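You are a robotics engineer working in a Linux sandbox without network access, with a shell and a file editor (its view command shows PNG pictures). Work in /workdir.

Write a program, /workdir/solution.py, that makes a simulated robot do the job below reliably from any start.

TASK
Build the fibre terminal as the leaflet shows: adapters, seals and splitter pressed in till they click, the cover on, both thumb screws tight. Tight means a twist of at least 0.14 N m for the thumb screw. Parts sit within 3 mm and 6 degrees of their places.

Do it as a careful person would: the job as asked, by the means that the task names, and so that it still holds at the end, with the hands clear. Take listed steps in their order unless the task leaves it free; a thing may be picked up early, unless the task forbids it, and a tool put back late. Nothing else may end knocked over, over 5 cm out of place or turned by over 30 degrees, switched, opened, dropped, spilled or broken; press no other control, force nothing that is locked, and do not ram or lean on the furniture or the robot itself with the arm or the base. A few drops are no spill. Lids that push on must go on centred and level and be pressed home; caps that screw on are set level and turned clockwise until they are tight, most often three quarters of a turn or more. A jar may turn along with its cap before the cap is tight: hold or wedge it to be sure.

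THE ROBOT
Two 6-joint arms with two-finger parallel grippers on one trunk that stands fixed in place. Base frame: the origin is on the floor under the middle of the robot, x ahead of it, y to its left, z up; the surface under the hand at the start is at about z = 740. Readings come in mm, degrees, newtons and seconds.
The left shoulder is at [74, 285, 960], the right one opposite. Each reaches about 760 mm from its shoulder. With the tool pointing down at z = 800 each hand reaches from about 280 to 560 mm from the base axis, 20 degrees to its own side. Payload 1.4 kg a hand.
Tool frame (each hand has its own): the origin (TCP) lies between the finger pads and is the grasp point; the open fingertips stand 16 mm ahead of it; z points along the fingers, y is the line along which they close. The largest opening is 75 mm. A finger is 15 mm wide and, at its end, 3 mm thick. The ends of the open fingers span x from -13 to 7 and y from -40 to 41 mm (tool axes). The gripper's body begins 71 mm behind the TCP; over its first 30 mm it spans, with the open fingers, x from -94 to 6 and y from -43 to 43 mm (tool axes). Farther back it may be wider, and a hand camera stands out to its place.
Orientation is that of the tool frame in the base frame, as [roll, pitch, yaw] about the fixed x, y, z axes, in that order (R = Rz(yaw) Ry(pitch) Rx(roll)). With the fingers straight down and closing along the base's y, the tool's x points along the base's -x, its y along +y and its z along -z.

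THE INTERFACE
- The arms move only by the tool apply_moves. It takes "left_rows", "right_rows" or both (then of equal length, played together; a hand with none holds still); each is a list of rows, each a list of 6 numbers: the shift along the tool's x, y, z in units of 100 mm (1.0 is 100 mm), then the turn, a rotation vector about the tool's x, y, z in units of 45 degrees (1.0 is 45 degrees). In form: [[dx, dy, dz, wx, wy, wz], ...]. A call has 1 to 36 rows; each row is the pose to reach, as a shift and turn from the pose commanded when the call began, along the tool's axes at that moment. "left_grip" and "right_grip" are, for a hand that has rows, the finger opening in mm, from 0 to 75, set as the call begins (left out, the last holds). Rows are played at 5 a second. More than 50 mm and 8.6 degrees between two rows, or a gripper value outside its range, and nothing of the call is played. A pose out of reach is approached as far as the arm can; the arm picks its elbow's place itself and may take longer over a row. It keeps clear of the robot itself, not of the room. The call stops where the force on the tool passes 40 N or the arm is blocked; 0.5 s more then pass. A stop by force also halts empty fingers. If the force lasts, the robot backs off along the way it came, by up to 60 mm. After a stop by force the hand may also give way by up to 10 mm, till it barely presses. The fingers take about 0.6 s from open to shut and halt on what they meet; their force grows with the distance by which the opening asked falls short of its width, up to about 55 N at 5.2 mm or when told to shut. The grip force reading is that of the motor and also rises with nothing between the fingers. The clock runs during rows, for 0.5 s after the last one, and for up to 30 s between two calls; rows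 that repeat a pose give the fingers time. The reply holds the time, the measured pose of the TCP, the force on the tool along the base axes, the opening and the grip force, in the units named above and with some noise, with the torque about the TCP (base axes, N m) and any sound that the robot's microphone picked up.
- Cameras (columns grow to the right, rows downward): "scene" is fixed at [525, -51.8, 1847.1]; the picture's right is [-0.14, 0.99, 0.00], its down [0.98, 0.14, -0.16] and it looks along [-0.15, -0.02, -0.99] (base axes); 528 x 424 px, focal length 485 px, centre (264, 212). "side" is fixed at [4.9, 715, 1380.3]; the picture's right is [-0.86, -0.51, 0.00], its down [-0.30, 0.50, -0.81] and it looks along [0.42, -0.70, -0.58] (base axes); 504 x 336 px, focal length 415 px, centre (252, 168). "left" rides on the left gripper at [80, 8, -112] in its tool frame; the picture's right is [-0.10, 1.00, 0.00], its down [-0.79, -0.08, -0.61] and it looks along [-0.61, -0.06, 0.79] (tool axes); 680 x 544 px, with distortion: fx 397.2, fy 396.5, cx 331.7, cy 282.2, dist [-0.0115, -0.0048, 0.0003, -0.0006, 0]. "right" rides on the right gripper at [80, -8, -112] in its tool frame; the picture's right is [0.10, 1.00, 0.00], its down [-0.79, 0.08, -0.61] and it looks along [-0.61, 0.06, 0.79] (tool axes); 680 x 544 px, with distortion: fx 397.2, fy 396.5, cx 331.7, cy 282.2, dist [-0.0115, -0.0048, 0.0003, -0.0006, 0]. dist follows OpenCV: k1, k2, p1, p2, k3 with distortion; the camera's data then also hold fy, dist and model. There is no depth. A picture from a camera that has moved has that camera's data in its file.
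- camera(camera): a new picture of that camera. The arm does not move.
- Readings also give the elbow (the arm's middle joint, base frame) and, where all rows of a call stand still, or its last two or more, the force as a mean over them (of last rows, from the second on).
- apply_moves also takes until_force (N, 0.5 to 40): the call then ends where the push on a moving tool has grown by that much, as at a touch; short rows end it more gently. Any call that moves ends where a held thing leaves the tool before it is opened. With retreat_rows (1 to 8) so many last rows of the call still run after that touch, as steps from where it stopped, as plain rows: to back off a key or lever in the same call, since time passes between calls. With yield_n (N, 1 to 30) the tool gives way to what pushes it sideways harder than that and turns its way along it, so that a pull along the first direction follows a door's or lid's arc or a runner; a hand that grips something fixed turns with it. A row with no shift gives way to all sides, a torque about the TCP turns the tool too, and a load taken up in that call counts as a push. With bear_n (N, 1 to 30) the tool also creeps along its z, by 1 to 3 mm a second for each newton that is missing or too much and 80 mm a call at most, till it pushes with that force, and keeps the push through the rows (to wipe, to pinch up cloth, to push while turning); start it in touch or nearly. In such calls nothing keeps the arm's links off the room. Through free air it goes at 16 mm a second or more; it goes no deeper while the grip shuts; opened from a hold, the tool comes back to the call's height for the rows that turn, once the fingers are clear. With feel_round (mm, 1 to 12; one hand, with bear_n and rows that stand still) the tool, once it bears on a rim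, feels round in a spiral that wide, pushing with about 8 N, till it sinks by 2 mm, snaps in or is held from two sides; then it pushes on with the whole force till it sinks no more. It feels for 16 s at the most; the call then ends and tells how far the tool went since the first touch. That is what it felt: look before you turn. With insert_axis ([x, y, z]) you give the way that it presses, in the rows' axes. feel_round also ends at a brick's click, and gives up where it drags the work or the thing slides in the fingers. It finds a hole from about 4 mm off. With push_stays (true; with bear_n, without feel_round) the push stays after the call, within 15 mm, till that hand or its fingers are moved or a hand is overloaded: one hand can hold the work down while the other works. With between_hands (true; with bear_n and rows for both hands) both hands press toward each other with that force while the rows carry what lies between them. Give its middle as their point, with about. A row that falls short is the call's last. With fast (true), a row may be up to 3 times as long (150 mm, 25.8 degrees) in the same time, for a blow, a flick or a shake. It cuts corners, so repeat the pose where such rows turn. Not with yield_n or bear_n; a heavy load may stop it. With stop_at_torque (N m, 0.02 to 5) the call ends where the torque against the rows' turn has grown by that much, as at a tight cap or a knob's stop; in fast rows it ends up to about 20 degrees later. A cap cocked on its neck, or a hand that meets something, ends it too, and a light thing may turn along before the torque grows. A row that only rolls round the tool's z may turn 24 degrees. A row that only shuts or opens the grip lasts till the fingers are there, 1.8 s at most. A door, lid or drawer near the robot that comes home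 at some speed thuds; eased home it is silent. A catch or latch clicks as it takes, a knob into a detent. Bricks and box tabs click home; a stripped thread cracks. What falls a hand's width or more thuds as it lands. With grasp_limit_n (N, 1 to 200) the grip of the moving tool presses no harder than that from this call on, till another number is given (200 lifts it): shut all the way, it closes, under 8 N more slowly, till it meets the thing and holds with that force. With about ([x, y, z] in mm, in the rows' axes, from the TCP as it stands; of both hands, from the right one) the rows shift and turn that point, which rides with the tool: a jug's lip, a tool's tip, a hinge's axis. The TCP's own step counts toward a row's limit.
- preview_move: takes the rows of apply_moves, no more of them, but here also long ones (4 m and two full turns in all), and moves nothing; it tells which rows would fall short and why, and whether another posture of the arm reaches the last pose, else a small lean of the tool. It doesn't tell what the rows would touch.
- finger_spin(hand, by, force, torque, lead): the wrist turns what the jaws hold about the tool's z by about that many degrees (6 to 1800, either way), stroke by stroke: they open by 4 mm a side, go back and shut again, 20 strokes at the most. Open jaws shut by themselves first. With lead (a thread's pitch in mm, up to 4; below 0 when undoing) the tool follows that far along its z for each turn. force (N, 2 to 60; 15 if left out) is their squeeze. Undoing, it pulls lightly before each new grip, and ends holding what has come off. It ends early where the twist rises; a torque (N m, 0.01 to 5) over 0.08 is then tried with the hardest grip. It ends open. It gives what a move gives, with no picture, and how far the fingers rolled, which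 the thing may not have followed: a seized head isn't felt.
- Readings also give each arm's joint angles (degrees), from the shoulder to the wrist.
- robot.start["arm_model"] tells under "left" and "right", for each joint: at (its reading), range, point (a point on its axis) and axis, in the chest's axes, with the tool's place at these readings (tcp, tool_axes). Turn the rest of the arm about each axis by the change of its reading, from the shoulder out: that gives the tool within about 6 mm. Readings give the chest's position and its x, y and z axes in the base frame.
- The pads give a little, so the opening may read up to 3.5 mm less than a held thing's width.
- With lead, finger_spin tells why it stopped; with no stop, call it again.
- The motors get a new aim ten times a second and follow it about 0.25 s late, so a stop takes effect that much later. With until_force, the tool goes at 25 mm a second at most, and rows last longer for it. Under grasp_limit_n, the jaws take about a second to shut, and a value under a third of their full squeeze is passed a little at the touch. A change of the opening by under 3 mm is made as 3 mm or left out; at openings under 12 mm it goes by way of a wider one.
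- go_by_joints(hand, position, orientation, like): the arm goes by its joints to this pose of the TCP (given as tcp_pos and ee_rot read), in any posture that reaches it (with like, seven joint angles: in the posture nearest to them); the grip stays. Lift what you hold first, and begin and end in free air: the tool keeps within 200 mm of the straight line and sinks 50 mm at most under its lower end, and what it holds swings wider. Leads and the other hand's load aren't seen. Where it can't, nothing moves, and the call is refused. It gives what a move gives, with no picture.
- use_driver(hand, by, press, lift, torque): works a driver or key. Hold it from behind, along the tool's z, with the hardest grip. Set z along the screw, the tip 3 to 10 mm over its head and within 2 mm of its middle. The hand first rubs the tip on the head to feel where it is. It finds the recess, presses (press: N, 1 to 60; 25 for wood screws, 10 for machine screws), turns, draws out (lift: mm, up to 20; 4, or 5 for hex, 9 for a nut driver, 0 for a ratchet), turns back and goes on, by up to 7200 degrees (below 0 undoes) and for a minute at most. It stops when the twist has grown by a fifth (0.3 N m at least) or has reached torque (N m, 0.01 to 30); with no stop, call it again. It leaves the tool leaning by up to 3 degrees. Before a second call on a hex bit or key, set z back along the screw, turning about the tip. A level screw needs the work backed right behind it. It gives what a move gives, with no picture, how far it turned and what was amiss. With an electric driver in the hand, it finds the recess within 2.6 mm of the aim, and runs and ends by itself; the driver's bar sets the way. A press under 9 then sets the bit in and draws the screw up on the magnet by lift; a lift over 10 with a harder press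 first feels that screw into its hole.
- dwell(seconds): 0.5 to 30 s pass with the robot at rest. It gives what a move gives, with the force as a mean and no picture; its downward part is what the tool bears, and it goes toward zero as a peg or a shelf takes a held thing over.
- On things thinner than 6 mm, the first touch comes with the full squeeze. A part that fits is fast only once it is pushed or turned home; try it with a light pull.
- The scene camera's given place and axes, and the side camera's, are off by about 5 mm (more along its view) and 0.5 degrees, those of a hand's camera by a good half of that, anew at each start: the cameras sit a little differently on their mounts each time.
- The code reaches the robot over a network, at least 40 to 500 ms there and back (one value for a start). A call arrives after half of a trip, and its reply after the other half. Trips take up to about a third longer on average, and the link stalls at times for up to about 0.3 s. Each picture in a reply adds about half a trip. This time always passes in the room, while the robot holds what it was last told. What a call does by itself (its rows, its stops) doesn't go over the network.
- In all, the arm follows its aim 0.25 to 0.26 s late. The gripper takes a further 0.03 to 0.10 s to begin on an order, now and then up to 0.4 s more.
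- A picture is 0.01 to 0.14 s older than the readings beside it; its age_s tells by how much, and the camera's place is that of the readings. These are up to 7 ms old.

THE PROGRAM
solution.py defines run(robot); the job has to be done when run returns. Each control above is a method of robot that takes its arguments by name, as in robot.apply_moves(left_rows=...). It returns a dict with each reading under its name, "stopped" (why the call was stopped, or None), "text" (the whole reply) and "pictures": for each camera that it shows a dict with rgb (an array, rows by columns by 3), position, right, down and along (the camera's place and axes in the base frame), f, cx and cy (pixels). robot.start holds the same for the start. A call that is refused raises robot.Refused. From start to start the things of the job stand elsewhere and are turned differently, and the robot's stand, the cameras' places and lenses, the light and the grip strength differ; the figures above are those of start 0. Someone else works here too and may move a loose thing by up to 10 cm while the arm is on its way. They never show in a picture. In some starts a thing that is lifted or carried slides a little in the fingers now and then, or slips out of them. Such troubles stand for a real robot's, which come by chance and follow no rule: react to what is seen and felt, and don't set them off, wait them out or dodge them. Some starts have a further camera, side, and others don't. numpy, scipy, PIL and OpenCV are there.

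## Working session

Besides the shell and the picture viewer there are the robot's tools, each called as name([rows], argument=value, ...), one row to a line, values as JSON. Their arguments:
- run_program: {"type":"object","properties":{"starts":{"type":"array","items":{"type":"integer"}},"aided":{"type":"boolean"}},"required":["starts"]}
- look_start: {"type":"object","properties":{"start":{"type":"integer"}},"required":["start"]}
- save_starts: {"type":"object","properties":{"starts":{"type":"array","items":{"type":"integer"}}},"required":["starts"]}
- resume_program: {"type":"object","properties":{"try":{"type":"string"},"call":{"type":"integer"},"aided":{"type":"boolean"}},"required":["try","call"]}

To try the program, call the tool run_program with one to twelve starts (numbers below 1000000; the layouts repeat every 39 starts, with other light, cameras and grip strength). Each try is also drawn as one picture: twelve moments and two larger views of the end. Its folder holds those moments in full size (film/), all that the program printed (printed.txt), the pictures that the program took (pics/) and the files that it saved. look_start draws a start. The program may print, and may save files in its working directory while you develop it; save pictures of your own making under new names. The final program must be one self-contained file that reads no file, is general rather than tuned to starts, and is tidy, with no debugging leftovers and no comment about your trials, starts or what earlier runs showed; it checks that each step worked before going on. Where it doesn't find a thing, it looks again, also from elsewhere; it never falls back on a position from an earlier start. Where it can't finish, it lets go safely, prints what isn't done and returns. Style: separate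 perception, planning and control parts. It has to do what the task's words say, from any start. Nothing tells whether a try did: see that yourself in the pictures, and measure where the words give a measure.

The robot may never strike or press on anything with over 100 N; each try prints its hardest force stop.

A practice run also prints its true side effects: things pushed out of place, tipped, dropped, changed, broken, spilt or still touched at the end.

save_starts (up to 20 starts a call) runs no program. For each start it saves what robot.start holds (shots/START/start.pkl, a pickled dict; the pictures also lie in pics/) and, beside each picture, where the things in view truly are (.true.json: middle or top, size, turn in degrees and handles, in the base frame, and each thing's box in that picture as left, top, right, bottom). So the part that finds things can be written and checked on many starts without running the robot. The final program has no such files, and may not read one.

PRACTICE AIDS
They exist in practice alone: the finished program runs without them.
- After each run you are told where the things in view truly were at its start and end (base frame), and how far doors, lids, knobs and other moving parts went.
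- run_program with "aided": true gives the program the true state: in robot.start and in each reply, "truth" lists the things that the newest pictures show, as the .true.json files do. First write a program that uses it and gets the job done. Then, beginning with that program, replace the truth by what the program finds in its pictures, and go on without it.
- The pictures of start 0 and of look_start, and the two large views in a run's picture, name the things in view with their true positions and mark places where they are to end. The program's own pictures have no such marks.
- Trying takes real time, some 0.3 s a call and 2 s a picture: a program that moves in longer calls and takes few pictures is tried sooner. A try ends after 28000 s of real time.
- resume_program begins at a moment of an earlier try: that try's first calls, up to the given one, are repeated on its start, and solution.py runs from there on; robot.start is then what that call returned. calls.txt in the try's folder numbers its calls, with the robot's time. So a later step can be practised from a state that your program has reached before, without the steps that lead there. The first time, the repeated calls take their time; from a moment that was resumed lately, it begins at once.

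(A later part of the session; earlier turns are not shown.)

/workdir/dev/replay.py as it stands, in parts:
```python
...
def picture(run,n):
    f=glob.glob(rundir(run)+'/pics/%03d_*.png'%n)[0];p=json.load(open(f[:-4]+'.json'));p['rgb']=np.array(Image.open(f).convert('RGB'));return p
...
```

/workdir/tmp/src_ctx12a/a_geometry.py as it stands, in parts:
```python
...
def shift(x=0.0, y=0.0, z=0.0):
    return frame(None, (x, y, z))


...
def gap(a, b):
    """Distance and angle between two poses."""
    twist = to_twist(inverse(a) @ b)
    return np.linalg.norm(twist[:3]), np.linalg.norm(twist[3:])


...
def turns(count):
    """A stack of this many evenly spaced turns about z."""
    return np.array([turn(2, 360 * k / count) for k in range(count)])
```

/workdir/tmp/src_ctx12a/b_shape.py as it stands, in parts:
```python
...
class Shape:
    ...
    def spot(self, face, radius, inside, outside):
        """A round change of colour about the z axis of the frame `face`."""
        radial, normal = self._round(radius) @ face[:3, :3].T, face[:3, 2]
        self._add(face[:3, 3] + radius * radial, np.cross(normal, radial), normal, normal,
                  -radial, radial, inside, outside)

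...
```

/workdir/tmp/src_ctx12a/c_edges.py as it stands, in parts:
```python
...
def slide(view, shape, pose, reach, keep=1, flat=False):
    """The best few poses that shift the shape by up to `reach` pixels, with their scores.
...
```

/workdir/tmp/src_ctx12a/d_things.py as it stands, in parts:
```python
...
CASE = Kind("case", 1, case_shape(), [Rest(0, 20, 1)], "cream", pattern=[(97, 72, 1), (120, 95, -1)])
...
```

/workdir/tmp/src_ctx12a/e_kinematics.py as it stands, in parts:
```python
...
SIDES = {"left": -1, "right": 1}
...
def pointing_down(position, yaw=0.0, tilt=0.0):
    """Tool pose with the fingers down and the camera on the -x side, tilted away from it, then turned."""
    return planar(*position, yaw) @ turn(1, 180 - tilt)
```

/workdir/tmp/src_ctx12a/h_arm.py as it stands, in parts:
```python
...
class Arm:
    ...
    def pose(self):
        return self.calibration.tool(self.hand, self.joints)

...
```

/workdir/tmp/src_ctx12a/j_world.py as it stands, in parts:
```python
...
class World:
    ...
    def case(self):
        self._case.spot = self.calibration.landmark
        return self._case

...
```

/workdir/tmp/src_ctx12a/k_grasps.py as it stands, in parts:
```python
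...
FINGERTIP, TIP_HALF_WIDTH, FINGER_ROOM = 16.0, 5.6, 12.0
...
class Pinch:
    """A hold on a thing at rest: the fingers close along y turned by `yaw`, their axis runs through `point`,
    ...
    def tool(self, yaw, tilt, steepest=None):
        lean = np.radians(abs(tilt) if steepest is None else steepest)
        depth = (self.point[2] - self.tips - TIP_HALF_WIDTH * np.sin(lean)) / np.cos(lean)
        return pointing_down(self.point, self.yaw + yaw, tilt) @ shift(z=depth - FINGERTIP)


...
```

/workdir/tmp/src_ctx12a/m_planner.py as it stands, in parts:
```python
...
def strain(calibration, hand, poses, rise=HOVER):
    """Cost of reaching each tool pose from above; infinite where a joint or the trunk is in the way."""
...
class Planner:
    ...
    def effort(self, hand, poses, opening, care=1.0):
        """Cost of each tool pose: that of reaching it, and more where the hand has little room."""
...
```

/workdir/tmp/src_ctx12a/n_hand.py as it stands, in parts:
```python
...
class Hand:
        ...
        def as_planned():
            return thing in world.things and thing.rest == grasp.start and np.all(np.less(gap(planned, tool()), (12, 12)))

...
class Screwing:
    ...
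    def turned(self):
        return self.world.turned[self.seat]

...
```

```bash
cd /workdir && cat build.py && head -40 solution.py
```

```text
"""python build.py dev [RESUME_DIR CALL] [stop=phase] | final"""
import glob,sys,re
mode=sys.argv[1];files=sorted(glob.glob('/workdir/src/*.py'))
if mode=='final': files=[f for f in files if 'z_dev' not in f]
parts=[open(f).read().rstrip('\n') for f in files]
text='\n\n\n'.join(parts)+'\n'
if mode=='final': text=''.join(l for l in text.splitlines(True) if not l.rstrip().endswith('# DEV'))
else:
    text='import os\nos.environ["OMP_NUM_THREADS"]=os.environ["OPENBLAS_NUM_THREADS"]="1"\n'+text
    a=[x for x in sys.argv[2:] if '=' not in x]
    if a: text=text.replace('RESUME = None','RESUME = (%r, %d)'%(a[0],int(a[1])))
    for x in sys.argv[2:]:
        if x.startswith('stop='): text=text.replace('STOP_AFTER = None','STOP_AFTER = %r'%x[5:])
compile(text,'solution.py','exec');open('/workdir/solution.py','w').write(text);print(mode,len(text.splitlines()),'lines')
import itertools
from collections import Counter
from contextlib import suppress
from copy import copy, deepcopy
from dataclasses import dataclass, replace
from functools import cached_property, lru_cache

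import cv2
import numpy as np
from scipy.spatial.transform import Rotation

# =============================================================================
# Geometry. Poses are 4 x 4 matrices, in mm; angles are in degrees.
# =============================================================================

X, Y, Z = np.eye(3)


def unit(v):
    v = np.asarray(v, float)
    return v / np.maximum(np.linalg.norm(v, axis=-1, keepdims=True), 1e-12)


def frame(rotation=None, origin=(0, 0, 0)):
    pose = np.eye(4)
    if rotation is not None:
        pose[:3, :3] = rotation
    pose[:3, 3] = origin
    return pose


def shift(x=0.0, y=0.0, z=0.0):
    return frame(None, (x, y, z))


def turn(axis, angle):
    """Pose of a turn about the x (0), y (1) or z (2) axis."""
    c, s = np.cos(np.radians(angle)), np.sin(np.radians(angle))
    i, j = (axis + 1) % 3, (axis + 2) % 3
    pose = np.eye(4)
```

```bash
cd /workdir && awk 'length>120 {print FNR": "$0}' solution.py
```

```text
1016: FINGER = ((16, -5.7, 5.5, 2.8), (1.5, -19, 6.3, 4.9), (-12.7, -27.6, 6.5, 7.5), (-58, -55, 7.5, 26), (-71, -60, 7.5, 26))
1024:     starts = [start for depth in (-8, -4, 0, 4, 8) for start in slide(view, fingers, shift(z=depth) @ given, 30, keep=2)]
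1364:     return max(found, key=lambda pair: (pair[1].quality - 0.5) * pair[1].count if pair[1].quality > 0.5 else pair[1].quality - 1)
1486:         """The best fit near the guess. Till an arm's errors are learnt, the camera's aim and height are in doubt too."""
1494:         """The best fit anywhere in the picture. A cover, which looks alike both ways, is taken not to have turned round."""
1497:         twins = [pose for pose in found[1].pose @ turns(2) if kind is CASE or pose[:3, 0] @ guess[:3, 0] > 0] if found else []
1565:         """Where a small thing lies that shows at this point of the chart: on the highest face along the line of sight."""
1644:             Pinch(90, 0, 30, (0, 9.2, 10.7), 4), Pinch(180, 90, 21.5, (0, 0, 6.5)), Pinch(64, 90, 21.5, (0, 0, 11.7), 4)],
1992:     poses = np.array([pointing_down(top, yaw, tilt) @ shift(z=-FINGERTIP) for tilt in (0, 15, 30) for yaw in range(0, 360, 30)])
1993:     costs = {hand: strain(world.calibration, hand, world.case.spot @ poses) + np.arange(len(poses)) // 12 for hand in SIDES}
2070:         rough[(np.linalg.norm(spots[:, :3, 3] - spot[:3, 3], axis=1) < 50) & (spots[:, :3, 0] @ spot[:3, 0] > 0.9)] = np.inf
2226:             return thing in world.things and thing.rest == grasp.start and np.all(np.less(gap(planned, tool()), (12, 12)))
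2232:         if not as_planned() or planner.effort(self.name, planner.spot[None] @ hop.take, grasp.opening, 0.5)[0] == np.inf:
```

```bash
cd /workdir && cat src/o_job.py
```

```text
# =============================================================================
# The job
# =============================================================================


class GiveUp(Exception):
    """A step has failed too often."""


class Job:
    """Decides what is to be done next, and picks up the pieces when it goes wrong."""

    def __init__(self, robot):
        self.robot, self.world = robot, World(Calibration())
        self.hands = {name: Hand(robot, name, self.world) for name in SIDES}
        self.tight = []

    def use(self, name):
        """This hand, with the other one out of its way."""
        for hand in self.hands.values():
            if hand.name != name:
                hand.park()
        return self.hands[name]

    def persist(self, step, failures=8, rounds=40):
        """Repeat a step till it tells that nothing of it is left to do."""
        for _ in range(rounds):
            checkpoint(self)  # DEV
            try:
                if self.world.case_lost:
                    self.survey()
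                if step():
                    return
            except (Trouble, self.robot.Refused) as trouble:
                trace("TROUBLE", str(trouble))  # DEV
                self.recover()
                failures -= 1
                if not failures:
                    raise GiveUp(trouble) from None
        raise GiveUp("a step did not come to an end")

    def recover(self):
        """Get both hands clear and empty, and their commands known again."""
        for hand in self.hands.values():
            for attempt in range(0 if hand.parked else 4):
                try:
                    if hand.load and attempt == 3:
                        hand.lay_down()
                    self._free(hand)
                    break
                except (Trouble, self.robot.Refused) as trouble:
                    trace("TROUBLE in recovery", str(trouble))  # DEV
                    print(f"The {hand.name} hand is not free yet: {trouble}.")

    def _free(self, hand):
        arm = hand.arm
        if hand.load and arm.width < max(hand.load.grasp.width - 6, 1.2):
            hand.lose_load()
        if not hand.load:
            arm.grip(min(arm.width + FINGER_ROOM, 75))
        hand.rise(np.clip(TABLE + 110 - arm.pose[2, 3], 0, 70))
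        arm.jump(arm.read)
        self.world.calibration.loosen((3, 3, 2))
        if hand.load:
            kind, grasp, middle = hand.load.kind, hand.load.grasp, carry(arm.pose, hand.load.points.mean(0))
            thing = self.world.case if kind is CASE else Thing(kind, grasp.start, shift(*middle))
            way = Planner(self.world, thing).place_to_leave(hand.name, grasp)
            if way:
                hand.put(*way)
            else:
                hand.put_back()

    def get_bearings(self):
        """Find the case and the table from above, then learn each arm's errors from looks at the case."""
        for hand in self.hands.values():
            hand.arm.jump(hand.home)
            hand.parked = True
        views = [View(reply["pictures"]["scene"]) for reply in (self.robot.camera(camera="scene"), self.robot.start)]
        self.world.overlook(views)
        self.world.chart_table(views)
        for name in SIDES:
            self.persist(lambda: self._calibrate(self.use(name)))
        self.world.chart_table(views)

    def _calibrate(self, hand):
        hand.viewpoints.unused[:] = True
        seen = 0
        for pose in hand.viewpoints.of_case(self.world, 7):
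            hand.fly(pose, 75)
            seen += hand.look()[1]
        if seen < 4:
            self.world.case_lost = True
            raise Trouble("the case is not where it was")
        return True

    def look_at(self, interest):
        """Look from where most of what is of interest among the viewpoints' points shows. Returns those that did."""
        offers = {name: hand.viewpoints.best(self.world, interest) for name, hand in self.hands.items()}
        name = max(offers, key=lambda name: offers[name][0] * (1 if self.hands[name].parked else 3))
        hand, (_, index, shown) = self.use(name), offers[name]
        hand.viewpoints.unused[index] = False
        hand.fly(hand.viewpoints.poses[index], 75)
        self.world.take_in(hand.look()[0])
        return shown

    def inspect(self, points):
        """Look over the table under and round these points."""
        unseen = grown(footprint(points), 25)[cells(Viewpoints.POINTS)]
        enough = 0.1 * unseen.sum()
        for _ in range(3):
            if unseen.sum() > enough:
                unseen &= ~self.look_at(unseen.astype(float))

    def survey(self, kinds=()):
        """Look round, first where something was last lost, till the case and all things of these kinds are found."""
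        world, points = self.world, Viewpoints.POINTS
        interest = (Terrain(world).height[cells(points)] < TABLE + 70).astype(float)
        if world.last_lost is not None:
            interest *= 1 + 30 * np.exp(-np.sum((points[:, :2] - world.last_lost) ** 2, 1) / 2 / 80 ** 2)
        for hand in self.hands.values():
            hand.viewpoints.unused[:] = True
        for _ in range(30):
            if not world.case_lost and all(world.missing(kind) <= 0 for kind in kinds):
                return True
            unknown = grown(world.specks & ~grown(Terrain(world).taken, 30), 14)[cells(points)]
            interest[self.look_at(interest * (1 + 30 * unknown))] *= 0.1
        return False

    def carry_out(self, hop, seats=None):
        """Make one hop. Tells whether the thing was moved. Where a large thing is to go can't be seen past it."""
        trace("HOP", hop.thing.kind.name, hop.hand, cost=hop.cost, at=hop.thing.middle, rolls=(hop.grasp.start.roll, hop.grasp.end.roll), tilt=-np.degrees(np.arcsin(hop.grasp.take[2, 0])), askew=hop.grasp.askew, goal=hop.goal, to=hop.spot[:2, 3])  # DEV
        kind, seat = hop.thing.kind, seats[hop.goal] if seats and hop.goal is not None else None
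        place = inverse(self.world.case.spot) @ hop.spot
        if kind.pattern and not seat:
            before = hop.thing.spot
            self.inspect(carry(hop.spot, kind.points))
            if (hop.thing not in self.world.things or gap(before, hop.thing.spot)[0] > 12
                    or not has_room(self.world, kind, hop.grasp.end, hop.spot)):
                trace("not as planned")  # DEV
                return False
        hand = self.use(hop.hand)
        self.world.failures[hop.hand, hop.grasp] += 1
        if not hand.pick(hop):
            trace("not as planned")  # DEV
            return False
        if seat:
            (Threading if kind is SCREW else Insertion)(hand, seat, place).run()
            self.world.failures.clear()
        else:
            hand.put(hop.spot, hop.grasp.end, hop.grasp.give)
            self.world.failures[hop.hand, hop.grasp] -= 1
        return True

    def place_case(self):
        """Move the case to where both hands can work in it, after clearing that place."""
        world, spot, in_way = self.world, None, []

        def step():
            nonlocal spot, in_way
            in_way = [thing for thing in in_way if thing in world.loose]
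            if spot is None or not (in_way or has_room(world, CASE, CASE.rests[0], spot)):
                spot, in_way = case_place(world)
            if spot is None:
                return True
            hop = moving_hop(world, spot, in_way)
            if hop is None:
                spot = None
                raise Trouble("there is no way to move the case")
            return self.carry_out(hop) and hop.goal is not None

        with suppress(GiveUp):
            self.persist(step, failures=4)

    def fill(self, seats):
        """Bring one of a step's parts nearer to its seat. Tells whether all of them are home."""
        world, kind = self.world, seats[0].kind
        if world.proud:
            name, pose = pushing_plan(world, world.proud[0])
            self.use(name).push_home(world.proud[0], pose)
            if world.proud:
                raise Trouble(f"the {kind.name} does not go home")
            return False
        seats = world.unfilled(seats)
        if not seats:
            return True
        if not (world.of_kind(kind) or any(self.survey([kind]) or world.of_kind(kind) for _ in range(3))):
            raise GiveUp(f"the next {kind.name} is not to be found")
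        hop = plan_hop(world, world.of_kind(kind), seats, world.case.spot)
        if hop is None:
            self.inspect(world.of_kind(kind)[0].points)
            self.place_case()
            raise Trouble(f"there is no way to bring the {kind.name} to its seat")
        self.carry_out(hop, seats)
        return False

    def tighten(self, seat):
        if seat not in self.tight:
            name, yaws = screwing_plan(self.world, seat)
            trace("SCREW", name, yaws=yaws)  # DEV
            Screwing(self.use(name), seat, yaws).run()
            self.tight.append(seat)
        return True

    def look_round(self):
        self.persist(lambda: self.survey(LOOSE_KINDS) or True)

    def assemble(self):
        for seats in STEPS:
            self.persist(lambda: self.fill(seats))
        for seat in seats_of(SCREW):
            self.persist(lambda: self.tighten(seat), failures=3)

    def withdraw(self):
        self.recover()
        for hand in self.hands.values():
            try:
                hand.park()
            except (Trouble, self.robot.Refused) as trouble:
                print(f"The {hand.name} hand is not back at its side: {trouble}.")

    def left_to_do(self):
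        seats = self.world.proud + self.world.unfilled(itertools.chain(*STEPS))
        tasks = Counter([f"fit {seat.kind.name}" for seat in seats]
                        + ["tighten screw" for seat in seats_of(SCREW) if seat not in self.tight])
        return [f"{task} ({count} left)" for task, count in tasks.items()]


def run(robot):
    return dev_run(robot)  # DEV
    job = Job(robot)
    try:
        job.get_bearings()
        job.look_round()
        job.place_case()
        job.assemble()
    except GiveUp as reason:
        print(f"Giving up: {reason}.")
    job.withdraw()
    print("Not done: " + ", ".join(job.left_to_do()) if job.left_to_do() else "The terminal is built.")
```

```bash
cd /workdir && cat src/j_world.py
```

```text
# =============================================================================
# Perception: what is known of the table and the things on it
# =============================================================================

WEAK_FIT, GOOD_FIT, SURE_FIT = 0.42, 0.55, 0.72


class World:
    """The loose things, the seats that are filled, and where there is table. The case is the calibration's landmark."""

    def __init__(self, calibration):
        self.calibration = calibration
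        self.loose, self.filled, self.proud, self.last_lost = [], [], [], None
        self.turned, self.failures = Counter(), Counter()
        self.table, self.specks, self.trodden, self.unclear = np.zeros((4, *CHART_SIZE), bool)
        self._case, self.case_lost = Thing(CASE, CASE.rests[0], np.eye(4)), True

    @property
    def case(self):
        self._case.spot = self.calibration.landmark
        return self._case

    def seated(self, seat):
        return Thing(seat.kind, seat.kind.rests[0], self.calibration.landmark @ seat.place)

    @property
    def things(self):
        return [self.case, *map(self.seated, self.filled), *self.loose]

    def of_kind(self, kind):
        return [thing for thing in self.loose if thing.kind is kind]

    def missing(self, kind):
        return kind.count - sum(thing.kind is kind for thing in self.things)

    def unfilled(self, seats):
        return [seat for seat in seats if seat not in self.filled]

    def copy(self):
        """A world to try things out in."""
        other = copy(self)
        other.calibration, other._case = deepcopy(self.calibration), copy(self._case)
        other.loose, other.filled = list(self.loose), list(self.filled)
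        return other

    def imagine(self, hop, seats=None):
        """Take a hop as made."""
        if hop.thing.kind is CASE:
            return self.calibration.place_landmark(hop.spot)
        self.loose.remove(hop.thing)
        if hop.goal is None:
            self.loose.append(Thing(hop.thing.kind, hop.grasp.end, hop.spot))
        else:
            self.filled.append(seats[hop.goal])

    def overlook(self, views):
        """Find the case in any of a fixed camera's pictures."""
        found = [pair[0] for pair in (spot_large(view, Chart(view), CASE, slant=1.0) for view in views) if pair]
        best = max(found, key=lambda thing: thing.quality, default=None)
        self.case_lost = best is None or best.quality < GOOD_FIT
        self.calibration.place_landmark(shift(450, 0, TABLE) if self.case_lost else best.spot, (10, 10, 1.5))

    def chart_table(self, views):
        """Chart the table afresh from a fixed camera's pictures, set right by where the case shows in them."""
        guess = inverse(views[0].pose) @ self.case.pose
        fit = max((search(view, CASE.shape, [guess], spread((15, 15, 2, 0.5, 0.5, 2)), 16) for view in views),
                  key=lambda fit: fit.quality)
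        for view in views if fit.quality > GOOD_FIT else ():
            view.pose = shift(*(self.case.spot - view.pose @ fit.pose)[:2, 3]) @ view.pose
        self.table = largest(grown(grown(np.any([Chart(view).paints["table"] for view in views], 0), -4), 4))
        self.specks = grown(grown(self.table, 30), -30) & ~self.table

    def see_case(self, view, unchecked=()):
        """Follow the case, or the cover on it, in a hand's picture, and calibrate by it. Tells whether it was seen."""
        shape, place = built_shape(tuple(self.filled), unchecked)
        expected, cov = self.calibration.expect(view.hand, view.joints)
        guess, into = inverse(view.mount) @ expected @ place, twist_map(inverse(place))
        doubt = np.sqrt(np.trace(cov[:3, :3]))
        if not self.case_lost and len(visible_edges(view, shape, guess).points) < 70:
            return False
        fit = self._follow_case(view, shape, guess, into @ cov @ into.T, doubt)
        if fit.quality < SURE_FIT:
            other = self._find_case(view, shape, place, guess, doubt)
            fit = other if other and other.count >= 150 and other.quality > fit.quality + 0.05 else fit
        fit = refine(view, shape, fit.pose, fit.pose, spread((6, 6, 6, 2, 2, 2)), (2.5, 1.5, 1.5))
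        trace("case", view.tag, quality=fit.quality, n=fit.count, doubt=doubt, off=to_twist(inverse(guess) @ fit.pose))  # DEV
        if fit.quality < GOOD_FIT or fit.count < 60:
            grazing = view.pose[2, 3] < TABLE + 110
            return grazing and fit.quality > WEAK_FIT and np.all(np.less(gap(guess, fit.pose), (6, 2)))
        sight = (view.hand, view.joints, view.mount @ fit.pose @ inverse(place),
                 twist_map(place) @ fit.cov @ twist_map(place).T)
        if not self.calibration.observe(*sight, gate=7):
            if fit.count < 150:
                return False
            trace("case re-placed")  # DEV
            self.calibration.place_landmark(view.pose @ fit.pose @ inverse(place), (30, 30, 10))
            if not self.calibration.observe(*sight, gate=12):
                return False
        view.pose = self.calibration.tool(view.hand, view.joints) @ view.mount
        self.case_lost = False
        return True

    @staticmethod
    def _follow_case(view, shape, guess, cov, doubt):
        """The best fit near the guess. Till an arm's errors are learnt, the camera's aim and height are in doubt too."""
        yaws = (-8, -4, 0, 4, 8) if doubt > 8 else (-2.5, 0, 2.5) if doubt > 2.5 else (0,)
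        guesses, wide = [guess @ turn(2, yaw) for yaw in yaws], 4 * cov + spread((1, 1, 1, 0.3, 0.3, 0.3))
        if cov[3, 3] + cov[4, 4] < 4:
            return search(view, shape, guesses, wide, min(8 + 5 * doubt, 70), flat=True)
        return search(view, shape, [shift(z=z) @ pose for pose in guesses for z in (-12, 0, 12)], wide, 90, tries=5)

    def _find_case(self, view, shape, place, guess, doubt):
        """The best fit anywhere in the picture. A cover, which looks alike both ways, is taken not to have turned round."""
        kind = COVER if any(seat.kind is COVER for seat in self.filled) else CASE
        found = spot_large(view, Chart(view), kind, slant=np.clip(doubt / 4, 0.6, 4), level=place[2, 3])
        twins = [pose for pose in found[1].pose @ turns(2) if kind is CASE or pose[:3, 0] @ guess[:3, 0] > 0] if found else []
        return search(view, shape, twins, spread((3, 3, 2, 1, 1, 2)), 8, flat=True) if twins else None

    def take_in(self, view):
        """Bring the loose things up to date with a hand's picture."""
        chart = Chart(view)
        self.table |= largest(grown(grown(chart.paints["table"], -4), 4))
        self.unclear &= ~grown(chart.shown, -20)
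        taken = np.zeros(CHART_SIZE, bool)
        for seat in self.filled:
            if seat.kind is not COVER:
                taken |= grown(chart.outline(self.seated(seat)), 5)
        for kind in LOOSE_KINDS:
            self.loose = [thing for thing in self.loose if thing.kind is not kind or not self._gone(chart, thing)]
            if sum(seat.kind is kind for seat in self.filled) < kind.count:
                (self._take_large if kind.pattern else self._take_small)(view, chart, kind, taken)
            for thing in self.of_kind(kind):
                self.trodden |= footprint(thing.points)
                if kind is not COVER:
                    taken |= grown(chart.outline(thing), 3)
        self.trodden |= footprint(self.case.points)

    def _gone(self, chart, thing):
        """Whether bare table shows in its place, or it was only a piece of a larger thing of the same paint."""
        if any(other.kind.pattern and other.kind.paint == thing.kind.paint and other is not thing
               and footprint(other.points)[cells(thing.middle)] for other in self.loose):
            return True
        outline = chart.outline(thing)
        return chart.paints["table"][outline].mean() > 0.5 and chart.paints[thing.kind.paint][outline].mean() < 0.03

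    def _adopt(self, old, new):
        trace("saw", new.kind.name, new.rest.roll, at=new.middle, yaw=heading(new.spot[:3, 0]), q=new.quality, d=new.doubt, old=old and new.middle - old.middle)  # DEV
        if old is None:
            self.loose.append(new)
        else:
            old.become(new)

    def _take_large(self, view, chart, kind, taken):
        old = next(iter(self.of_kind(kind)), None)
        if old is not None:
            if chart.shown[chart.outline(old)].mean() < 0.5:
                return
            new, _ = locate(view, [old], 4 + old.doubt)
            if new.quality > GOOD_FIT:
                if new.doubt < old.doubt or np.linalg.norm(new.middle - old.middle) > 5:
                    self._adopt(old, new)
                return
        found = spot_large(view, chart, kind, taken)
        if found and found[0].quality > GOOD_FIT and chart.shown[chart.outline(found[0])].mean() > 0.6:
            self._adopt(old, found[0])

    def _take_small(self, view, chart, kind, taken):
        for middle in chart.blobs(kind, taken):
            seen = [(np.linalg.norm(middle - GRID[chart.outline(thing)].mean(0)), k, thing)
                    for k, thing in enumerate(self.of_kind(kind))]
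            apart, _, old = min(seen, default=(np.inf, 0, None))
            doubt = chart.distance[cells(middle)] / 80
            if doubt > 6.5 or (apart < 8 and doubt > 0.85 * old.doubt):
                continue
            spot = self._spot_behind(chart, middle)
            new, _ = locate(view, any_way(kind, spot), 9)
            outline = chart.outline(new)
            around = grown(outline, 16) & ~outline & chart.shown
            painted = min(chart.paints[kind.paint][outline].mean() / kind.fill, 1)
            on_leaflet = middle[0] > 580 and chart.paints["table"][around].mean() < 0.3 and spot[2, 3] == TABLE
            if new.quality > GOOD_FIT and new.quality * painted > 0.5 and not on_leaflet:
                self._adopt(old if apart < 18 else None, new)

    def _spot_behind(self, chart, point):
        """Where a small thing lies that shows at this point of the chart: on the highest face along the line of sight."""
        faces, spot = {CASE: CASE_FLOOR, DECK: 3.5, COVER: 12.1, HOLDER: 3.0}, np.r_[point, TABLE]
        for thing in self.things:
            if thing.kind in faces:
                level = thing.spot[2, 3] + faces[thing.kind]
                place = point + (chart.eye[:2] - point) * (level - TABLE) / (chart.eye[2] - chart.HEIGHT)
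                if level > spot[2] and footprint(thing.points)[cells(place)]:
                    spot = np.r_[place, level]
        return shift(*spot)

    def examine(self, view, thing, reach):
        """Measure one loose thing from close by. Tells whether it is still there."""
        new, _ = locate(view, [thing] if reach < 4 or thing.kind.pattern else any_way(thing.kind, thing.spot), reach)
        trace("examined", new.kind.name, new.rest.roll, at=new.middle, yaw=heading(new.spot[:3, 0]), q=new.quality, moved=new.middle - thing.middle)  # DEV
        if new.quality > GOOD_FIT:
            thing.become(new)
        return new.quality > GOOD_FIT

    def in_seat(self, view, seat, doubt):
        """The part as it shows in its seat, and the shifts of its corners from their places; or None."""
        due, camera = self.seated(seat), inverse(view.pose)
        guesses = [camera @ raised(due.pose, height) for height in np.arange(0, seat.mouth + 3, 3)]
        fit = search(view, seat.kind.shape, guesses, spread((doubt, doubt, 3, 2, 2, 1 + doubt / 2)), 3 + 4 * doubt)
        shifts = carry(inverse(due.pose) @ view.pose @ fit.pose, seat.kind.points) - seat.kind.points
        trace("in seat", seat.kind.name, q=fit.quality, n=fit.count, off=to_twist(inverse(due.pose) @ view.pose @ fit.pose), top=shifts[:, 2].max())  # DEV
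        return (due.at(view.pose @ fit.pose), shifts) if fit.quality > 0.45 else None
```

```bash
cd /workdir && sed -n 1,25p src/g_sight.py && sed -n 108,120p src/i_chart.py && sed -n 45,60p src/k_grasps.py && sed -n 215,230p src/m_planner.py && sed -n 290,305p src/m_planner.py && sed -n 70,100p src/n_hand.py
```

```text
# =============================================================================
# Perception: the cameras on the hands
# =============================================================================

MOUNTS = {"left": from_twist([79.9, 7.9, -112, -28.456, -31.376, 91.767]),
          "right": from_twist([79.9, -7.6, -111.6, -30.569, -27.724, 81.097])}
# Sections of a finger: z, its two ends in x, and its thickness.
FINGER = ((16, -5.7, 5.5, 2.8), (1.5, -19, 6.3, 4.9), (-12.7, -27.6, 6.5, 7.5), (-58, -55, 7.5, 26), (-71, -60, 7.5, 26))


def find_mount(hand, picture, opening):
    """The camera's true pose in the tool frame, from how it sees the open fingers."""
    view, fingers, given = View(picture), finger_shape(opening), inverse(MOUNTS[hand])
    view.hidden[400:] = 1
    cov = spread([3.5, 3.5, 3.5, 0.4, 0.4, 0.4], MOUNTS[hand])
    starts = [start for depth in (-8, -4, 0, 4, 8) for start in slide(view, fingers, shift(z=depth) @ given, 30, keep=2)]
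    starts.sort(key=lambda start: -start[0])
    fits = [refine(view, fingers, frame(given[:3, :3], pose[:3, 3]), given, cov, (8, 6, 4, 3, 2, 1.5, 1.5))
            for _, pose in starts[:3]]
    best = max(fits, key=lambda fit: fit.quality)
    return inverse(best.pose)


class HandView(View):
    """A picture from a hand, with the posture that it was taken in."""
        distance = np.linalg.norm(carry(camera, thing.middle))
        cov = spread((reach, reach, 2 * slant, slant, slant, 10 if thing.rest.twins <= 2 else 0.1),
                     inverse(thing.pose) @ raised(thing.spot, thing.rest.height))
        fits = [search(view, thing.kind.shape, poses, cov, reach * view.focal[0] / distance + 2, tries=4)]
        if thing.rest.twins == 1 and reach > 3:
            spot = thing.at(view.pose @ fits[0].pose).spot
            reverse = camera @ spot @ turn(2, 180) @ thing.kind.lying(thing.rest)
            fits.append(search(view, thing.kind.shape, [reverse], cov, 4 * view.focal[0] / distance + 2, tries=1))
        found += [(replace(thing.at(view.pose @ fit.pose), doubt=distance / 80, quality=fit.quality), fit)
                  for fit in fits]
    return max(found, key=lambda pair: (pair[1].quality - 0.5) * pair[1].count if pair[1].quality > 0.5 else pair[1].quality - 1)


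    COVER: [Pinch(0, 0, 14, (0, 0, 28), 18, True), Pinch(0, 90, 44, (0, 0, 28), 18)],
    DECK: [Pinch(0, 0, 52, (0, 0, 8), 2, True)],
    ADAPTER: [Pinch(0, 0, 27.4, (0, 0, 7), 1.5, True), Pinch(0, 90, 21.6, (0, 0, 6))],
    SPOOL: [Pinch(0, 0, 43, (0, 0, 14), 3, True), Pinch(0, 0, 43, (0, 0, 16), 9)],
    CAPSULE: [Pinch(0, 0, 20, (0, 0, 14), 9.5, True), Pinch(90, 90, 20, (0, 0, 10), 3), Pinch(180, 90, 20, (0, 0, 9))],
    SPLITTER: [Pinch(0, 0, 22, (0, 0, 12.5), 8, True), Pinch(0, 90, 70, (0, 0, 11), 6),
               Pinch(90, 90, 70, (0, 0, 11), 3), Pinch(180, 90, 70, (0, 0, 7.75))],
    SEAL: [Pinch(0, 0, 13.3, (0, 0, 10), 4, True), Pinch(90, 90, 21.8, (0, 0, 6.65)), Pinch(90, 0, 16.5, (0, 0, 6.65))],
    SCREW: [Pinch(90, 90, 21.5, (0, 0, 10.7), 4), Pinch(90, 90, 21.5, (0, -5.5, 10.7), 6),
            Pinch(90, 0, 30, (0, 9.2, 10.7), 4), Pinch(180, 90, 21.5, (0, 0, 6.5)), Pinch(64, 90, 21.5, (0, 0, 11.7), 4)],
}
TILTS = (0, 12, -12, 24, -24, 35, -35, 45, 52)
# Tilts at which a thing that was rolled is set down, or seated. One that is set down drops the last degrees by itself.
FLIPS, FULL_FLIPS, DROP = (-32, -27, -37, 40, 45, 35), (-45, -50, -55, 53, 58), 18
# A camera that sees a part from the side can't tell well whether it is over its seat.
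GRAZING_COST, SIDE_ON_COST = 3.0, 9.0
    return 2 * sum(np.min([np.sort([strain(world.calibration, hand, head @ twin, 40) for twin in turns(12)], 0)[5]
                           for hand in SIDES], 0).clip(0, 10) for head in heads)


def pushing_plan(world, seat):
    """The hand that can best press on a part's top with its shut fingertips, and its pose in the case's frame."""
    top = carry(seat.place, (0, 0, seat.kind.points[:, 2].max()))
    poses = np.array([pointing_down(top, yaw, tilt) @ shift(z=-FINGERTIP) for tilt in (0, 15, 30) for yaw in range(0, 360, 30)])
    costs = {hand: strain(world.calibration, hand, world.case.spot @ poses) + np.arange(len(poses)) // 12 for hand in SIDES}
    hand = min(costs, key=lambda hand: costs[hand].min())
    if costs[hand].min() == np.inf:
        raise Trouble(f"no hand can press on the {seat.kind.name}")
    return hand, poses[costs[hand].argmin()]


def work_cost(world, spots):
                       for (hand, grasp), takes in planner.takes.items()], 0)
    rough = np.minimum(carrying, 3 * HOP_COST) + work_cost(world, spots)
    rough += under @ [HOP_COST * (2 if thing.kind.pattern else 0.8) for thing in movable]
    plans = [(rehearse(world), None, [])]
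    while np.any(rough < np.inf) and len(plans) <= (4 if min(plan[0] for plan in plans) < STUCK_COST else 12):
        spot, moved = spots[rough.argmin()], world.copy()
        moved.calibration.place_landmark(spot)
        in_way = [thing for thing, covered in zip(movable, under[rough.argmin()])
                  if covered or not Planner(moved, thing).can_take]
        plans.append((rehearse(world, spot, in_way), spot, in_way))
        trace("case place", rough=rough.min(), cost=plans[-1][0], present=plans[0][0], at=spot[:2, 3], yaw=heading(spot[:3, 0]))  # DEV
        rough[(np.linalg.norm(spots[:, :3, 3] - spot[:3, 3], axis=1) < 50) & (spots[:, :3, 0] @ spot[:3, 0] > 0.9)] = np.inf
    return min(plans, key=lambda plan: plan[0])[1:]


def route(world, hand, start, goal, points, without=()):
            self.world.loose.remove(thing)
        return view

    def pick(self, hop):
        """Take a thing and lift it. Tells whether it lay as planned; if not, it is left alone."""
        arm, world, thing, grasp = self.arm, self.world, hop.thing, hop.grasp

        def tool():
            return (world.case if thing.kind is CASE else thing).spot @ hop.take

        def as_planned():
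            return thing in world.things and thing.rest == grasp.start and np.all(np.less(gap(planned, tool()), (12, 12)))

        planned = tool()
        self.fly(raised(planned, HOVER), grasp.opening)
        world.take_in(self._measure(thing, 5 + thing.doubt))
        planner = Planner(world, thing)
        if not as_planned() or planner.effort(self.name, planner.spot[None] @ hop.take, grasp.opening, 0.5)[0] == np.inf:
            return False
        arm.settle(raised(tool(), 20), 15)
        self._measure(thing, 2)
        if not as_planned():
            self.rise(HOVER - 20)
            return False
        arm.settle(tool())
        arm.grip(0, grasp_limit_n=SQUEEZES.get(thing.kind, FULL_SQUEEZE))
        trace("gripped", thing.kind.name, width=arm.width, due=grasp.width, off=pose_error(arm.pose, tool()))  # DEV
        thing.doubt = 6.0
        if not max(grasp.width - 3.5, 1.2) < arm.width < grasp.width + 2:
            raise Trouble(f"the fingers did not close on the {thing.kind.name} as they should")
        held = from_twist(to_twist(inverse(arm.pose) @ tool()) * [1, 0, 1, 0, 1, 0]) @ grasp.held
```

```bash
cd /workdir && cp -r src tmp/src_ctx13a && cat > tmp/tidy.py <<'EOF'
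def sub(path, old, new):
    t = open(path).read()
    assert t.count(old) == 1, (path, old, t.count(old))
    open(path, 'w').write(t.replace(old, new))

sub('src/g_sight.py', '''FINGER = ((16, -5.7, 5.5, 2.8), (1.5, -19, 6.3, 4.9), (-12.7, -27.6, 6.5, 7.5), (-58, -55, 7.5, 26), (-71, -60, 7.5, 26))''',
'''FINGER = ((16, -5.7, 5.5, 2.8), (1.5, -19, 6.3, 4.9), (-12.7, -27.6, 6.5, 7.5),
          (-58, -55, 7.5, 26), (-71, -60, 7.5, 26))''')
sub('src/g_sight.py', '''    starts = [start for depth in (-8, -4, 0, 4, 8) for start in slide(view, fingers, shift(z=depth) @ given, 30, keep=2)]
''', '''    starts = [start for depth in (-8, -4, 0, 4, 8)
              for start in slide(view, fingers, shift(z=depth) @ given, 30, keep=2)]
''')
sub('src/i_chart.py', '''    return max(found, key=lambda pair: (pair[1].quality - 0.5) * pair[1].count if pair[1].quality > 0.5 else pair[1].quality - 1)
''', '''    return max(found, key=lambda pair: merit(pair[1]))
''')
sub('src/j_world.py', '''"""The best fit near the guess. Till an arm's errors are learnt, the camera's aim and height are in doubt too."""''',
 '''"""The best fit near the guess. Till an arm's errors are learnt, the camera's aim and height are in doubt."""''')
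sub('src/j_world.py', '''"""The best fit anywhere in the picture. A cover, which looks alike both ways, is taken not to have turned round."""''',
 '''"""The best fit anywhere in the picture. A cover looks alike both ways, and is taken not to have turned."""''')
sub('src/j_world.py', '''        twins = [pose for pose in found[1].pose @ turns(2) if kind is CASE or pose[:3, 0] @ guess[:3, 0] > 0] if found else []
''', '''        if not found:
            return None
        twins = [pose for pose in found[1].pose @ turns(2) if kind is CASE or pose[:3, 0] @ guess[:3, 0] > 0]
''')
sub('src/j_world.py', '''"""Where a small thing lies that shows at this point of the chart: on the highest face along the line of sight."""''',
 '''"""Where a small thing lies that shows at this point of the chart: on the highest face in the line of sight."""''')
sub('src/j_world.py', '''        """Find the case in any of a fixed camera's pictures."""''',
 '''        """Find the case in any of a fixed camera's pictures. If it is lost, the looks round start from mid-table."""''')
sub('src/k_grasps.py', '''            Pinch(90, 0, 30, (0, 9.2, 10.7), 4), Pinch(180, 90, 21.5, (0, 0, 6.5)), Pinch(64, 90, 21.5, (0, 0, 11.7), 4)],''',
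'''            Pinch(90, 0, 30, (0, 9.2, 10.7), 4), Pinch(180, 90, 21.5, (0, 0, 6.5)),
            Pinch(64, 90, 21.5, (0, 0, 11.7), 4)],''')
sub('src/m_planner.py', '''    poses = np.array([pointing_down(top, yaw, tilt) @ shift(z=-FINGERTIP) for tilt in (0, 15, 30) for yaw in range(0, 360, 30)])
    costs = {hand: strain(world.calibration, hand, world.case.spot @ poses) + np.arange(len(poses)) // 12 for hand in SIDES}
''', '''    poses = np.array([pointing_down(top, yaw, tilt) @ shift(z=-FINGERTIP)
                      for tilt in (0, 15, 30) for yaw in range(0, 360, 30)])
    leaning = np.arange(len(poses)) // 12
    costs = {hand: strain(world.calibration, hand, world.case.spot @ poses) + leaning for hand in SIDES}
''')
sub('src/m_planner.py', '''        rough[(np.linalg.norm(spots[:, :3, 3] - spot[:3, 3], axis=1) < 50) & (spots[:, :3, 0] @ spot[:3, 0] > 0.9)] = np.inf
''', '''        near = np.linalg.norm(spots[:, :3, 3] - spot[:3, 3], axis=1) < 50
        rough[near & (spots[:, :3, 0] @ spot[:3, 0] > 0.9)] = np.inf
''')
sub('src/n_hand.py', '''            return thing in world.things and thing.rest == grasp.start and np.all(np.less(gap(planned, tool()), (12, 12)))
''', '''            return thing in world.things and thing.rest == grasp.start and max(gap(planned, tool())) < 12
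''')
sub('src/n_hand.py', '''        if not as_planned() or planner.effort(self.name, planner.spot[None] @ hop.take, grasp.opening, 0.5)[0] == np.inf:
            return False
''', '''        if not as_planned():
            return False
        if planner.effort(self.name, planner.spot[None] @ hop.take, grasp.opening, 0.5)[0] == np.inf:
            return False
''')
EOF
python tmp/tidy.py && sed -n 92,122p src/i_chart.py && grep -n "def gap" -A6 src/a_geometry.py
```

```text
                within = np.all(local <= size, -1)
                band, inner = within & ~np.asarray(inner), within
                kernel = kernel + band / band.sum() * sign / sum(other[2] == sign for other in kind.pattern) / 2
            scores.append(cv2.filter2D(signs, -1, kernel, borderType=cv2.BORDER_CONSTANT))
        best, which = np.max(scores, 0), np.argmax(scores, 0)
        tops = np.argwhere((best >= cv2.dilate(best, np.ones((15, 15), np.uint8))) & (best > 0.3))
        tops = sorted(map(tuple, tops), key=lambda at: -best[at])[:count]
        return [planar(*GRID[::2, ::2][at], TABLE, yaws[which[at]]) for at in tops]


def locate(view, guesses, reach, slant=0.6):
    """The best fit among guessed things, each of which may be `reach` mm off, and the fit itself."""
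    found, camera = [], inverse(view.pose)
    for _, group in itertools.groupby(guesses, key=lambda guess: guess.rest):
        group = list(group)
        thing, poses = group[0], [camera @ guess.pose for guess in group]
        distance = np.linalg.norm(carry(camera, thing.middle))
        cov = spread((reach, reach, 2 * slant, slant, slant, 10 if thing.rest.twins <= 2 else 0.1),
                     inverse(thing.pose) @ raised(thing.spot, thing.rest.height))
        fits = [search(view, thing.kind.shape, poses, cov, reach * view.focal[0] / distance + 2, tries=4)]
        if thing.rest.twins == 1 and reach > 3:
            spot = thing.at(view.pose @ fits[0].pose).spot
            reverse = camera @ spot @ turn(2, 180) @ thing.kind.lying(thing.rest)
            fits.append(search(view, thing.kind.shape, [reverse], cov, 4 * view.focal[0] / distance + 2, tries=1))
        found += [(replace(thing.at(view.pose @ fit.pose), doubt=distance / 80, quality=fit.quality), fit)
                  for fit in fits]
    return max(found, key=lambda pair: merit(pair[1]))


def any_way(kind, spot):
    """A small thing on a spot in each way that it can lie."""
86:def gap(a, b):
87-    """Distance and angle between two poses."""
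88-    twist = to_twist(inverse(a) @ b)
89-    return np.linalg.norm(twist[:3]), np.linalg.norm(twist[3:])
90-
91-
92-def heading(vector):
```

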